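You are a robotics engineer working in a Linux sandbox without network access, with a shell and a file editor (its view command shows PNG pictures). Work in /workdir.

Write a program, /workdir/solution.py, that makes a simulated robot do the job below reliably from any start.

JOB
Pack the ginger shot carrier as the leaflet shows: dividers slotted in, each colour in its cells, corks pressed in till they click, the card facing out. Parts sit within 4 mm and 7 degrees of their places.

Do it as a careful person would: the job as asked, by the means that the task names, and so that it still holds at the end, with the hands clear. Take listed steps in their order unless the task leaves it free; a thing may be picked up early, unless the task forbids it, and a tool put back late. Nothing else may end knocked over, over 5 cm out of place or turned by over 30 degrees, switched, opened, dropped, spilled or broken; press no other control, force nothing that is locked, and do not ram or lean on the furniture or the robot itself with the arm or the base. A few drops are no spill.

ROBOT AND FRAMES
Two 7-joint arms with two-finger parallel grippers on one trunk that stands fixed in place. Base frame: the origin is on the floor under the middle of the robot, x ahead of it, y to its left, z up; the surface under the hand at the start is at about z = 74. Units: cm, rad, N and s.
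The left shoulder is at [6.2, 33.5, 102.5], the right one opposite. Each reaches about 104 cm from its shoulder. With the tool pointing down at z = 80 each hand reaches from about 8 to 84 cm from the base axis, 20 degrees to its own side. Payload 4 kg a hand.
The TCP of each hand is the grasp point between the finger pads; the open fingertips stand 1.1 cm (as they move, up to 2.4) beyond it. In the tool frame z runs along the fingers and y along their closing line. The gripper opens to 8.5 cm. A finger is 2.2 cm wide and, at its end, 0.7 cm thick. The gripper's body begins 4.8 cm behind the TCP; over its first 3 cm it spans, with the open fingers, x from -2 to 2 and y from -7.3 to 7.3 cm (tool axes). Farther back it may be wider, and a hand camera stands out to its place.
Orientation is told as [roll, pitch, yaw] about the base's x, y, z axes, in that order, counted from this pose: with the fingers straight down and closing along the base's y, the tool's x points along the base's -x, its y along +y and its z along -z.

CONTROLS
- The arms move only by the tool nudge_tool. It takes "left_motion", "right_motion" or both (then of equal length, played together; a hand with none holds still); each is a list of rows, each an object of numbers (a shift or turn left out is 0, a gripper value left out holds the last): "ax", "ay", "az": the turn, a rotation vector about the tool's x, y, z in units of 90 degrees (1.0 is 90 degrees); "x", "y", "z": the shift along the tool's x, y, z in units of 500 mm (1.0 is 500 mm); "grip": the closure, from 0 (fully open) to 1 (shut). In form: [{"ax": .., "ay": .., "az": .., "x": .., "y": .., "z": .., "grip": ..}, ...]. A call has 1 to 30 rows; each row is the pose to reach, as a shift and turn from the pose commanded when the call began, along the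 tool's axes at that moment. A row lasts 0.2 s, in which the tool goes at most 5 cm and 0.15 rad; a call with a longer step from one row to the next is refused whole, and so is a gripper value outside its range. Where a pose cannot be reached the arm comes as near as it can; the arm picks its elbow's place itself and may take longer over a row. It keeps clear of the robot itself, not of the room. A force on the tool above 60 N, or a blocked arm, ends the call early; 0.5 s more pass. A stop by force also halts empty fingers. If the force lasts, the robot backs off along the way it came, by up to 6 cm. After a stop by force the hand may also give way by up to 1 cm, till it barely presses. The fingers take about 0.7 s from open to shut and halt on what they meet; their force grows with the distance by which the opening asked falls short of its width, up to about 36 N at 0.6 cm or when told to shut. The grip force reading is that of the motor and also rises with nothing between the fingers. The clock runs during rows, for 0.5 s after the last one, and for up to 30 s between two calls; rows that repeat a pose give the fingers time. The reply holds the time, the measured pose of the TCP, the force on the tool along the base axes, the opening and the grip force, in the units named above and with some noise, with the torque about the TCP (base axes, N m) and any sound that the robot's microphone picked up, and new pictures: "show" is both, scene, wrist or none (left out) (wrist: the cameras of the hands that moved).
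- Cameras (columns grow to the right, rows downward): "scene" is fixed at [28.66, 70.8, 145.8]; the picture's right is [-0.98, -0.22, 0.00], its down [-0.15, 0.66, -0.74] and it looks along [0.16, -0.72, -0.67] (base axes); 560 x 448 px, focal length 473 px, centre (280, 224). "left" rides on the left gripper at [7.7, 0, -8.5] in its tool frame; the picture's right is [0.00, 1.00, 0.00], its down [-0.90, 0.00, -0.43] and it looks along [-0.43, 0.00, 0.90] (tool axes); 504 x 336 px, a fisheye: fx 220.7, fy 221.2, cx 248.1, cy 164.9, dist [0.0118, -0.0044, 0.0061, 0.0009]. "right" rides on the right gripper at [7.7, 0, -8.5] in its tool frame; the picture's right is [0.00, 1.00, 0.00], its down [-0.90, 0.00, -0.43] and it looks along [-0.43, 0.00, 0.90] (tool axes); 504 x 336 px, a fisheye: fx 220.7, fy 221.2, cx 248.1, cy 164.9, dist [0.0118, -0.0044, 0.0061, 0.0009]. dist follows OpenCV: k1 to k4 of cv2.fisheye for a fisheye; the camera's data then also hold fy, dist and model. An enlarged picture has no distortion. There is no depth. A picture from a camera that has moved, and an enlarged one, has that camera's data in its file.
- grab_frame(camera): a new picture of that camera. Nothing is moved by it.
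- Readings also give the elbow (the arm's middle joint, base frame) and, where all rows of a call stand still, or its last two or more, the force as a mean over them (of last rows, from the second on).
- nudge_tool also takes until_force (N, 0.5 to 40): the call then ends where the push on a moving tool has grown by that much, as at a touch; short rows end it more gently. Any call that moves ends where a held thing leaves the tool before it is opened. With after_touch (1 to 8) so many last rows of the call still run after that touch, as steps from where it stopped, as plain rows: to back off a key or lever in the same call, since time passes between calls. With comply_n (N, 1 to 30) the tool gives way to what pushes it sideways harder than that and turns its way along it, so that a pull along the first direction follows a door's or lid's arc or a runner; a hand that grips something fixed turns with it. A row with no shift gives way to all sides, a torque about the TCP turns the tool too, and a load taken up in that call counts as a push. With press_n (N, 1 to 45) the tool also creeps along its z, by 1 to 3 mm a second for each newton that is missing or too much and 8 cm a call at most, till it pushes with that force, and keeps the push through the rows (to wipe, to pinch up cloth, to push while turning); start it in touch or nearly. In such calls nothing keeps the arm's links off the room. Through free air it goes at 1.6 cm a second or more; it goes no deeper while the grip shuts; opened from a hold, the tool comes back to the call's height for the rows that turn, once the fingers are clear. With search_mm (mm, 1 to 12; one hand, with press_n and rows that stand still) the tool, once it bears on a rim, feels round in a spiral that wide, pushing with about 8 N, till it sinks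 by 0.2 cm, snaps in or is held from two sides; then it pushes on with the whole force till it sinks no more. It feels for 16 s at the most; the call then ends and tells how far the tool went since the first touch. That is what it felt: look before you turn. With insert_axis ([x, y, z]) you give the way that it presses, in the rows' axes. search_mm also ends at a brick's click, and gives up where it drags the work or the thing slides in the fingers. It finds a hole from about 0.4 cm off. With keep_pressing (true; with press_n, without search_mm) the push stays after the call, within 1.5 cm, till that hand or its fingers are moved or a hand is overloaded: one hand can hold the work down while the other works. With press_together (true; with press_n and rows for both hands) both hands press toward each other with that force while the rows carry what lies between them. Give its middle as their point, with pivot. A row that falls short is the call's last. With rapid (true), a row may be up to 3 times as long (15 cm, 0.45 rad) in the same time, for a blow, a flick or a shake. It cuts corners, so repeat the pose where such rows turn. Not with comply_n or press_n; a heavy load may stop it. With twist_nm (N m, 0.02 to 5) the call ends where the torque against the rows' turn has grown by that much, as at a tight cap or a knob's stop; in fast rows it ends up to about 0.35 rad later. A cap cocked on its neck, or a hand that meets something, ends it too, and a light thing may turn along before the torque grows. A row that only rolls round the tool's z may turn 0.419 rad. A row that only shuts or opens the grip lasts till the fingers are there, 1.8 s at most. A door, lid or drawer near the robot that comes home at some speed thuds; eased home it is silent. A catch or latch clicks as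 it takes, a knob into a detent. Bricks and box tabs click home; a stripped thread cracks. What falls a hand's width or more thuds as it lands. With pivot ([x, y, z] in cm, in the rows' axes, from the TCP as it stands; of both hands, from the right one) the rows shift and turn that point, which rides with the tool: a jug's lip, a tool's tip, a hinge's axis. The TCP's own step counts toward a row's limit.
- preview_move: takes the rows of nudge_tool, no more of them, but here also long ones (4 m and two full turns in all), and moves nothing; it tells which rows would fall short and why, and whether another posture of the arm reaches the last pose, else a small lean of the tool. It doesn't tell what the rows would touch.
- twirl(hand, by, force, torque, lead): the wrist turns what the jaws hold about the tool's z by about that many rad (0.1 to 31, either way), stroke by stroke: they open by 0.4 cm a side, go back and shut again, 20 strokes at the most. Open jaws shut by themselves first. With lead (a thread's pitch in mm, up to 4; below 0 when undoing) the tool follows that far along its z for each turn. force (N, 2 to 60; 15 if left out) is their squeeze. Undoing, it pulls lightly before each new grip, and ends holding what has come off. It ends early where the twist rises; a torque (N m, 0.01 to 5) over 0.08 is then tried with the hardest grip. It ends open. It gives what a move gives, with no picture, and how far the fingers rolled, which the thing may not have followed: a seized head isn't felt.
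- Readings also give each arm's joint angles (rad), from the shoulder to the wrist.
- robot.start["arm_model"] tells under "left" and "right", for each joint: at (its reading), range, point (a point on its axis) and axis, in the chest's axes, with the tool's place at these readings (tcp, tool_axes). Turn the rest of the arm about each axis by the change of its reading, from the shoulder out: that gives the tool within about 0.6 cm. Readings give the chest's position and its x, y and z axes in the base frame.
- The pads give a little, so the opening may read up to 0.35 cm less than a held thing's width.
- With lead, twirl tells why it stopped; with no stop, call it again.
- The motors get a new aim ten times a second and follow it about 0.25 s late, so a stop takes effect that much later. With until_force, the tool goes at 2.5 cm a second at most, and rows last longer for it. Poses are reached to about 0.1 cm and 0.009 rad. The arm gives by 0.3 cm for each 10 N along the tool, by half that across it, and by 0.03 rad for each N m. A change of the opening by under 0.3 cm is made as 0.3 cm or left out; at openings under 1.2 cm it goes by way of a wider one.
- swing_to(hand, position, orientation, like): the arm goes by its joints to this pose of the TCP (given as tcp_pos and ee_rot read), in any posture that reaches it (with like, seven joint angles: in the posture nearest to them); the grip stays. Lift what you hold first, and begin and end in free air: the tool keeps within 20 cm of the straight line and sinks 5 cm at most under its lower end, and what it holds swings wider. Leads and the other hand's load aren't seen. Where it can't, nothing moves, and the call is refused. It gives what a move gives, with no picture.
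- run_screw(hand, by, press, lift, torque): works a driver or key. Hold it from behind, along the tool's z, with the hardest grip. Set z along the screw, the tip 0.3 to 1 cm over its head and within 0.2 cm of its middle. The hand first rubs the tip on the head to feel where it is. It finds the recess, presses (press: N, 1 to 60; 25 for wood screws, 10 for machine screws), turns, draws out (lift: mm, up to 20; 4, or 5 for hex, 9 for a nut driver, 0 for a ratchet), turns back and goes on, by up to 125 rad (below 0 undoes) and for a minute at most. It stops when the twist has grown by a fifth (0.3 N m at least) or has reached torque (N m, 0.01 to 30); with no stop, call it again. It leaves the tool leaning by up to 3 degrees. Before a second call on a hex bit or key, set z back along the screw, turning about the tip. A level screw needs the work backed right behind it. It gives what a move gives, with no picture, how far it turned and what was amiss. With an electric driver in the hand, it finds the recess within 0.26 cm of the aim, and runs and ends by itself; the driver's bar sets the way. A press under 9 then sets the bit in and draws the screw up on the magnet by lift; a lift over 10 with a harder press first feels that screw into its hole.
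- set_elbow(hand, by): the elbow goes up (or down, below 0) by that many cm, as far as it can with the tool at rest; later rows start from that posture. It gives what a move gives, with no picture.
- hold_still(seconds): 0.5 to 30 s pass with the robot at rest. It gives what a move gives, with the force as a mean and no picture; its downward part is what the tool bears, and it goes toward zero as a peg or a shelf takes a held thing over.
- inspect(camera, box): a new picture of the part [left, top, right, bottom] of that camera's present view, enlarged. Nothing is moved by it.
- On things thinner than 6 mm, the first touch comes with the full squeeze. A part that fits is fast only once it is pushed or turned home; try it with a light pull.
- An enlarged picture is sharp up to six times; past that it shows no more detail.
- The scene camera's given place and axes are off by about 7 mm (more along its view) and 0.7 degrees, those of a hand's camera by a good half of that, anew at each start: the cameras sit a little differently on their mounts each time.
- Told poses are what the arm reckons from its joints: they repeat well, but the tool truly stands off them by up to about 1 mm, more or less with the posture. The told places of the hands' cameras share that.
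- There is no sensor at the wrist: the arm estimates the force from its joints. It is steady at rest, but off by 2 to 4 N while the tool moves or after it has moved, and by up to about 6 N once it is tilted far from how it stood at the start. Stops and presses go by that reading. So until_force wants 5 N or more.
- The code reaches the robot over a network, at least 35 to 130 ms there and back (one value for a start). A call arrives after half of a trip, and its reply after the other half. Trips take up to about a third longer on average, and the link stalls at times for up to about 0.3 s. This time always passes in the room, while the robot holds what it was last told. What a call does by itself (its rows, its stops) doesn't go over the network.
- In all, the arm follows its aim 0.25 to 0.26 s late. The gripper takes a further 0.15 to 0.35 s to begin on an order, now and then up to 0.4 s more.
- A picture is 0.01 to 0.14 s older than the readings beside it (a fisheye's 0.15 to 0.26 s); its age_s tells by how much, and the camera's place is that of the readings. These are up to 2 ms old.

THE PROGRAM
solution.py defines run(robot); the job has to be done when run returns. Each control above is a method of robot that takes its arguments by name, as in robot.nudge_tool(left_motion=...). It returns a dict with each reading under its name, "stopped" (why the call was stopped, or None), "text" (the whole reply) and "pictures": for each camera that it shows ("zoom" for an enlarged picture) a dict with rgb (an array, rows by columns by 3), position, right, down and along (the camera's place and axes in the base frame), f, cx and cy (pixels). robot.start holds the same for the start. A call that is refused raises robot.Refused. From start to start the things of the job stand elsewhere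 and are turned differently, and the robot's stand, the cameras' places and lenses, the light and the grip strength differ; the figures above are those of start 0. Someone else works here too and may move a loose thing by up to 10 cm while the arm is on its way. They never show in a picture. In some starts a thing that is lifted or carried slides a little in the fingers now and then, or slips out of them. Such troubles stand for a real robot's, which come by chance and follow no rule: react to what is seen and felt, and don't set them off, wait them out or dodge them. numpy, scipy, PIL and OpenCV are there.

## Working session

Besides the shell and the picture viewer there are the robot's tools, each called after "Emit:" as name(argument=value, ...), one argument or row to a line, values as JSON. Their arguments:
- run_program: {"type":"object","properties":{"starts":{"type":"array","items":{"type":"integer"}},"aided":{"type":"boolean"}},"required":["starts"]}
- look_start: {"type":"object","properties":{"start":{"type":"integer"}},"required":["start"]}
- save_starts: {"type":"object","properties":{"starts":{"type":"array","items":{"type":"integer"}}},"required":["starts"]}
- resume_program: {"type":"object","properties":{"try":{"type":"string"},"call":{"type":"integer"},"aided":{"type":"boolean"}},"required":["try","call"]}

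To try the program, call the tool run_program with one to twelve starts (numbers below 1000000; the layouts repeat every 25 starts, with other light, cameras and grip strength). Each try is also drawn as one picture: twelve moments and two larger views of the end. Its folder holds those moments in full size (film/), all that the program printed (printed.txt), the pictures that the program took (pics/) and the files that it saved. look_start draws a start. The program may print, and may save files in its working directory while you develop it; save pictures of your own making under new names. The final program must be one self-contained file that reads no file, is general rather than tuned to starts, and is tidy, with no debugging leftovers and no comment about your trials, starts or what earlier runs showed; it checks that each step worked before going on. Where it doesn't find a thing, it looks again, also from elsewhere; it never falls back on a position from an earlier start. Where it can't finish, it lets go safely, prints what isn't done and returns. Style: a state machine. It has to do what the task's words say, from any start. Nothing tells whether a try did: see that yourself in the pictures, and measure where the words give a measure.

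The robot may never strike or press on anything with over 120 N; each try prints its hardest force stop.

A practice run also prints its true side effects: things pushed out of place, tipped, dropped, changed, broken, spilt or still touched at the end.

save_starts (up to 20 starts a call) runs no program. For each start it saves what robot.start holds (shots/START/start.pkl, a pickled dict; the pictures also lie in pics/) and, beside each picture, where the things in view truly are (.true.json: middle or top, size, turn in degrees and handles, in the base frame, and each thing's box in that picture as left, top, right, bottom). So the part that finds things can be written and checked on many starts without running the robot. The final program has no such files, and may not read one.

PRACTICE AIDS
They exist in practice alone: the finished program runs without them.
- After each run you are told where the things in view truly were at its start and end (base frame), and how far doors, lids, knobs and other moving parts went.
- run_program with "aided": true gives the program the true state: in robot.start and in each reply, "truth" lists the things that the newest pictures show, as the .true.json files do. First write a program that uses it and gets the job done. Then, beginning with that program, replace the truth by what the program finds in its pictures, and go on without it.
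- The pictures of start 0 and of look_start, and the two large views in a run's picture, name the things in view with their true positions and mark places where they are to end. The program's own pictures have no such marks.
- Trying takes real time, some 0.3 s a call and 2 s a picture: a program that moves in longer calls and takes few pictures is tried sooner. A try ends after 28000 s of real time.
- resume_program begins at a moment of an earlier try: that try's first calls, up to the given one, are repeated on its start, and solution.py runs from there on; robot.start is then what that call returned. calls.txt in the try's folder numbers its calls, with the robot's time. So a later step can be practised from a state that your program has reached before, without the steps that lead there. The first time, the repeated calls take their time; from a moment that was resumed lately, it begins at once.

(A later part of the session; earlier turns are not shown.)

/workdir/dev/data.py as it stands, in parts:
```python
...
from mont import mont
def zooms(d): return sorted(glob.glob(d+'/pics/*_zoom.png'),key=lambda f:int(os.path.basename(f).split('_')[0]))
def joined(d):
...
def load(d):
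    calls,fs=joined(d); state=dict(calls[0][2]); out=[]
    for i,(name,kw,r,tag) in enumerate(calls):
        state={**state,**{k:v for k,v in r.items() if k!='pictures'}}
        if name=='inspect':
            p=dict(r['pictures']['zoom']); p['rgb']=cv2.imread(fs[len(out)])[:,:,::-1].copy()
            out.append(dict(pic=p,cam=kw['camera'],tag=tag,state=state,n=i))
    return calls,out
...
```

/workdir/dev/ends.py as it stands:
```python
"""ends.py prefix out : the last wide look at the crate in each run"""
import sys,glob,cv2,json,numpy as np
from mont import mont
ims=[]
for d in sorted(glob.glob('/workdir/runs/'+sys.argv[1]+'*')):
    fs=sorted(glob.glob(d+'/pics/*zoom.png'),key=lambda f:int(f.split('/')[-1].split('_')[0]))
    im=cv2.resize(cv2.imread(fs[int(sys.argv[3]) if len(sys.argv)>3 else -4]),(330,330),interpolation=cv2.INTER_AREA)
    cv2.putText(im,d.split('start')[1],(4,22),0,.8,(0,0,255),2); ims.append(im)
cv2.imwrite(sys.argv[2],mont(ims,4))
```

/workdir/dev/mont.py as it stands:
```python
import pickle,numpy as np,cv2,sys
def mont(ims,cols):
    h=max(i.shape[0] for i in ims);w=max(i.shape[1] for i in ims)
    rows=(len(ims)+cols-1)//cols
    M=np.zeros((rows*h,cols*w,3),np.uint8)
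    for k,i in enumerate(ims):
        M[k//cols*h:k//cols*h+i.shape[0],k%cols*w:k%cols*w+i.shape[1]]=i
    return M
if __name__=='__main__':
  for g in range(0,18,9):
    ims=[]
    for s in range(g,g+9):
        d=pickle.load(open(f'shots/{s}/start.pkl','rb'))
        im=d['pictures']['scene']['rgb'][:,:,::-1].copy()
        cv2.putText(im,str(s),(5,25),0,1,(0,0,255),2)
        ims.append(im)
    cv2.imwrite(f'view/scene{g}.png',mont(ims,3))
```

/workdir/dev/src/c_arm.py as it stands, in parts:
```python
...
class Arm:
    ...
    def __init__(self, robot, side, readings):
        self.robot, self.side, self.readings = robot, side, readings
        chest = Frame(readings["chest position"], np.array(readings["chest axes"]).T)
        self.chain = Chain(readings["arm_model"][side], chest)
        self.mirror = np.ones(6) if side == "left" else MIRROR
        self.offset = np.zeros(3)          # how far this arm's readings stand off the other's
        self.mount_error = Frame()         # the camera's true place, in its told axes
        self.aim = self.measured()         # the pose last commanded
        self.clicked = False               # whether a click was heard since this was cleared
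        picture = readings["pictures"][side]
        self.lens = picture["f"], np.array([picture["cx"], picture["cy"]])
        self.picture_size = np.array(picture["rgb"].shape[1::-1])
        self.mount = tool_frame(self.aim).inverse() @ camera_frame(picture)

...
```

View /workdir/view/e3029.png

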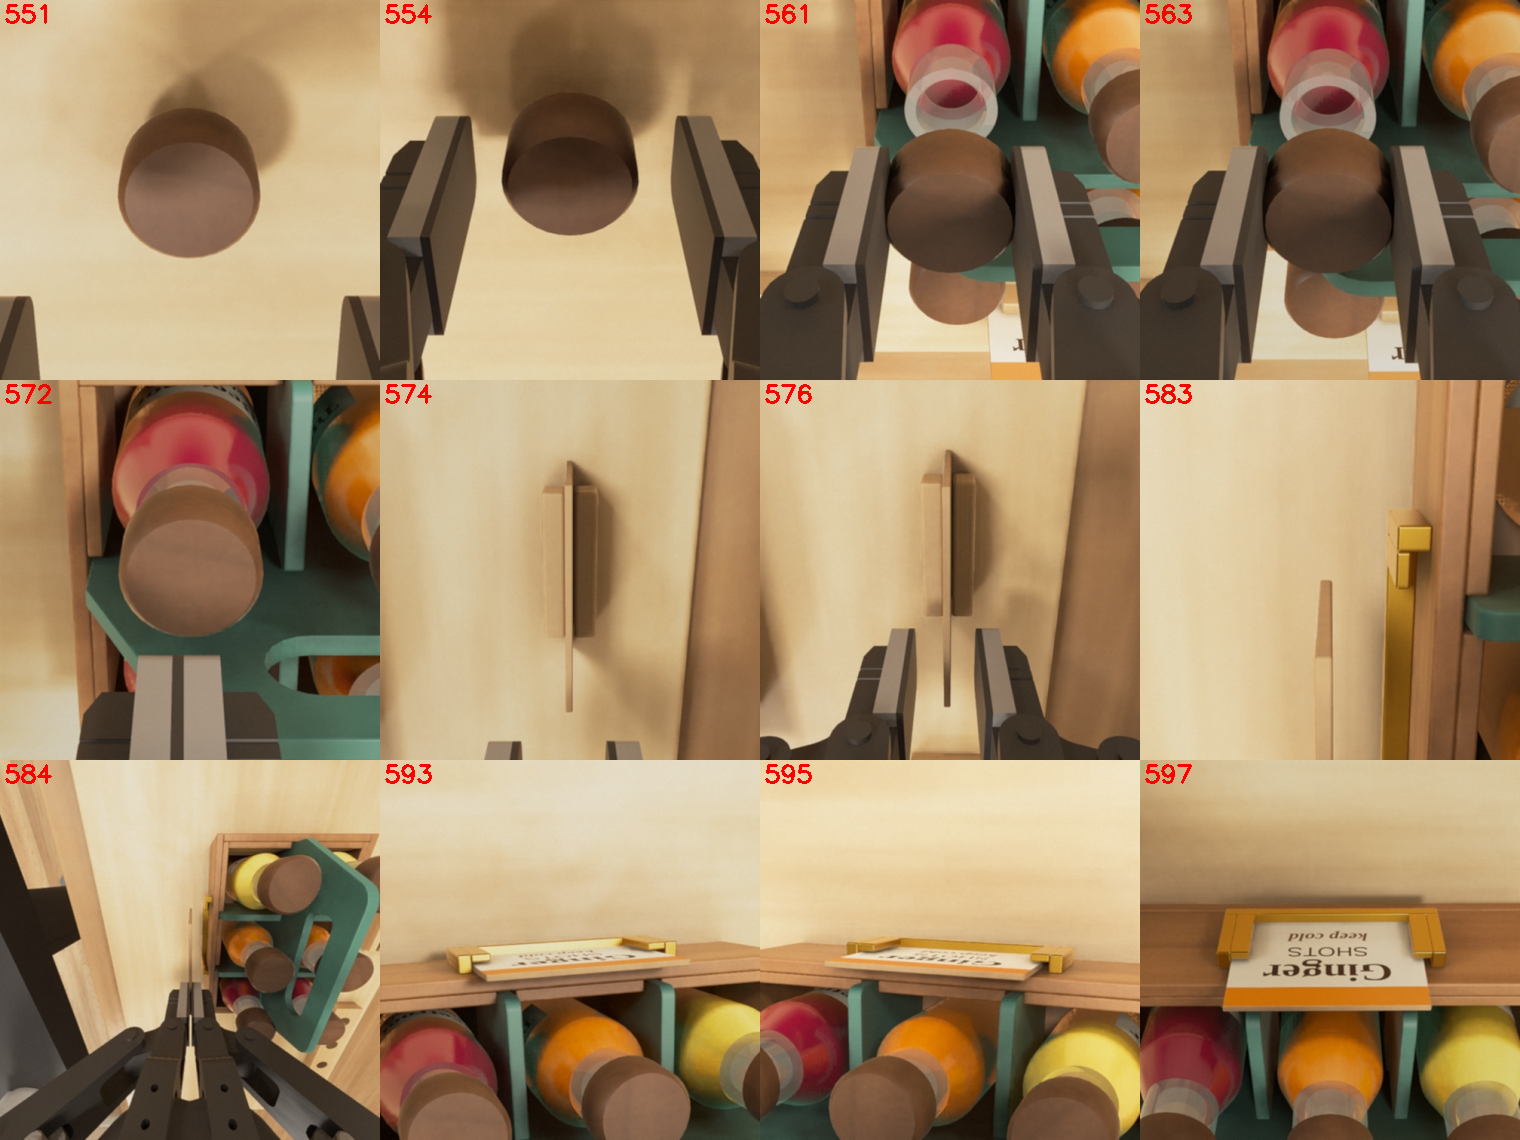

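```bash
cd /workdir; python3 - <<'E'
import cv2,glob,json,numpy as np
d='runs/048_start3029/pics/'
im=cv2.imread(d+'584_zoom.png'); c=json.load(open(d+'584_zoom.json'))
out=[]
for n in ('572','584'):
    im=cv2.imread(d+n+'_zoom.png'); c=json.load(open(d+n+'_zoom.json'))
    for name,p in (('far',[50.6,1.1,86.0]),('near',[45.5,1.0,86.0])):
        v=np.array(p)-c['position']; z=v@c['along']
        u,w=c['cx']+c['f']*(v@c['right'])/z, c['cy']+c['f']*(v@c['down'])/z
        print(n,name,round(u),round(w),im.shape)
        cv2.circle(im,(int(u),int(w)),6,(0,255,0),2); cv2.putText(im,name,(int(u)-50,int(w)-10),0,.7,(0,255,0),2)
    out.append(cv2.resize(im,(700,700)))
cv2.imwrite('view/c3029.png',np.hstack(out))
E
cd dev; ./P ends.py 048 /workdir/view/e048b.png -1
```

```text
572 far 261 516 (504, 504, 3)
572 near 257 239 (504, 504, 3)
584 far 430 355 (504, 504, 3)
584 near 341 356 (504, 504, 3)
```

View /workdir/view/c3029.png

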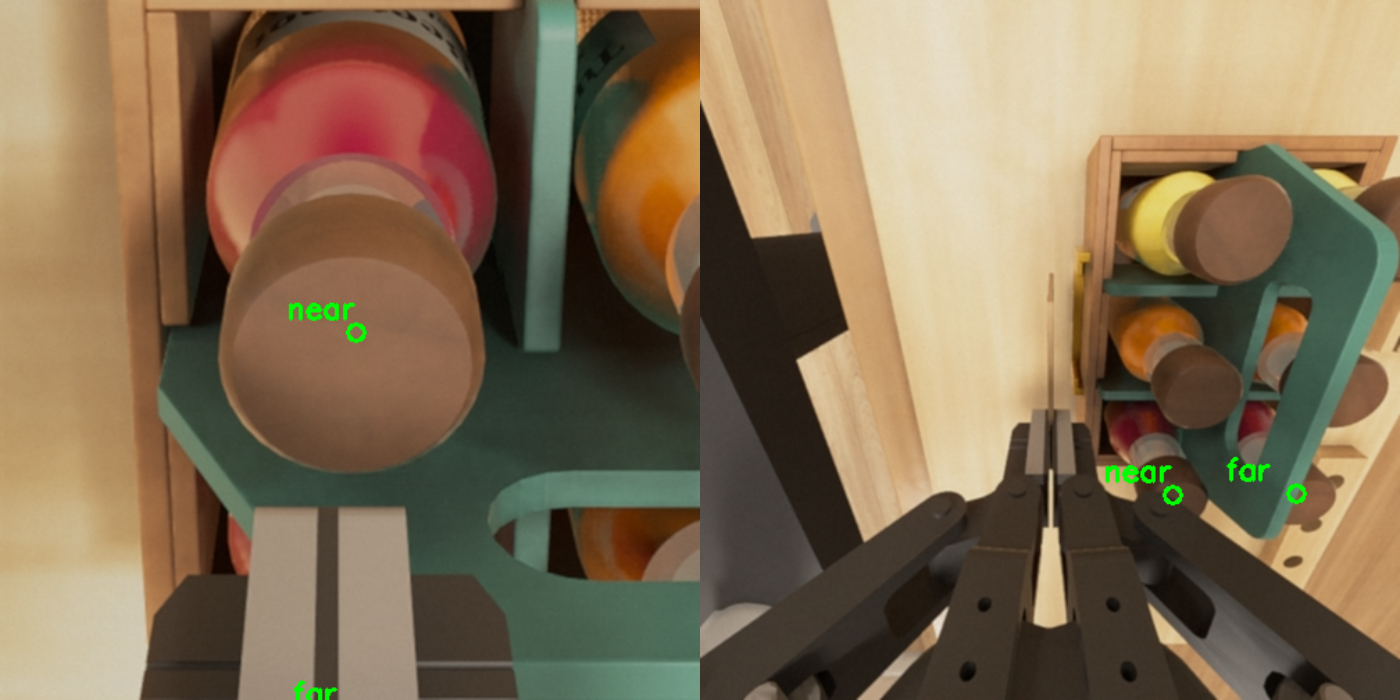

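View /workdir/view/e048b.png

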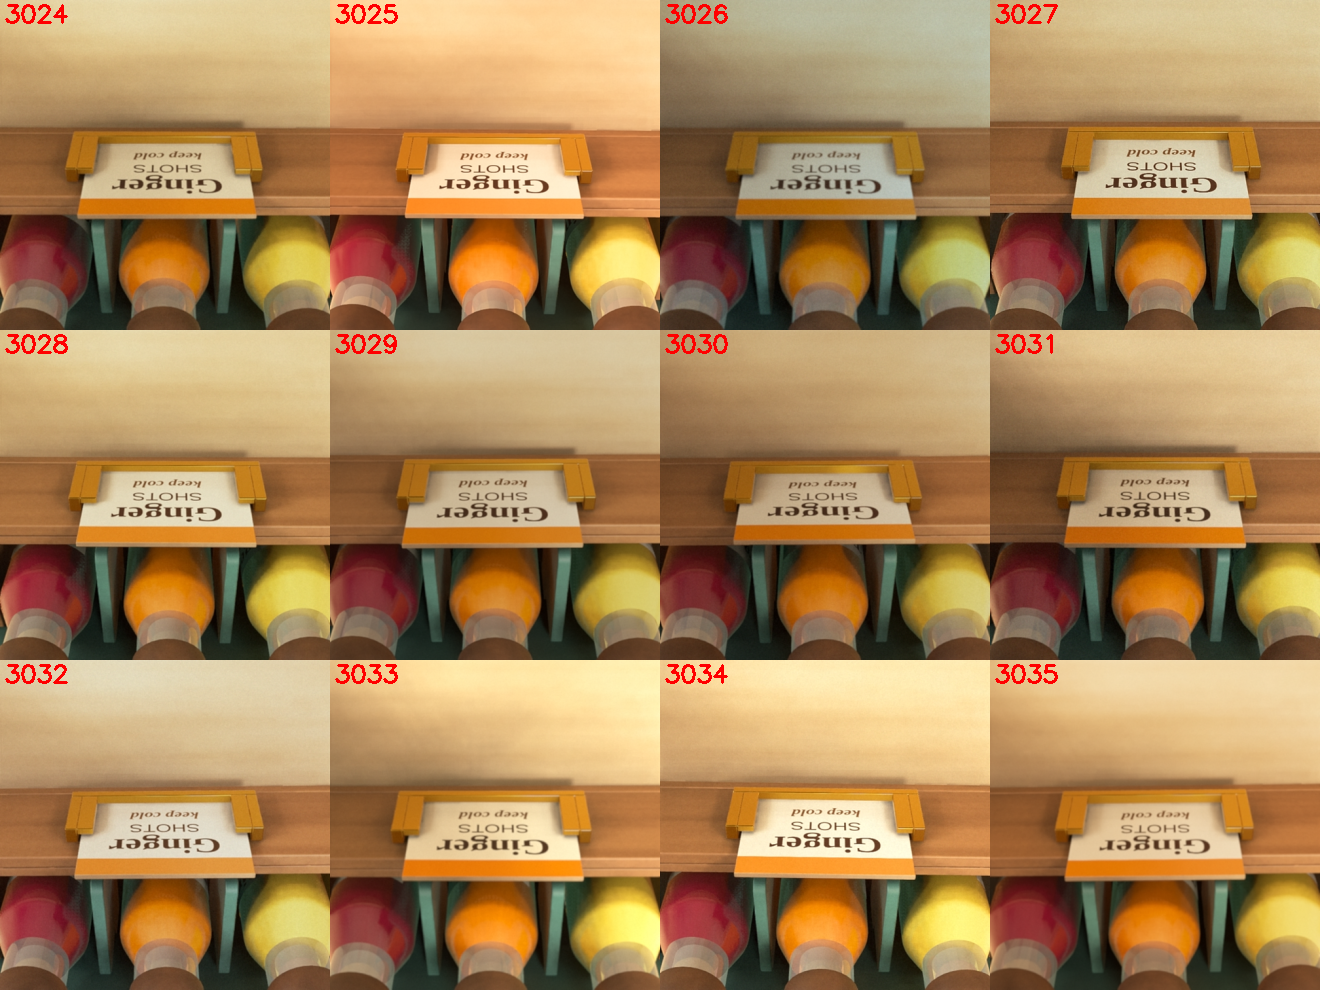

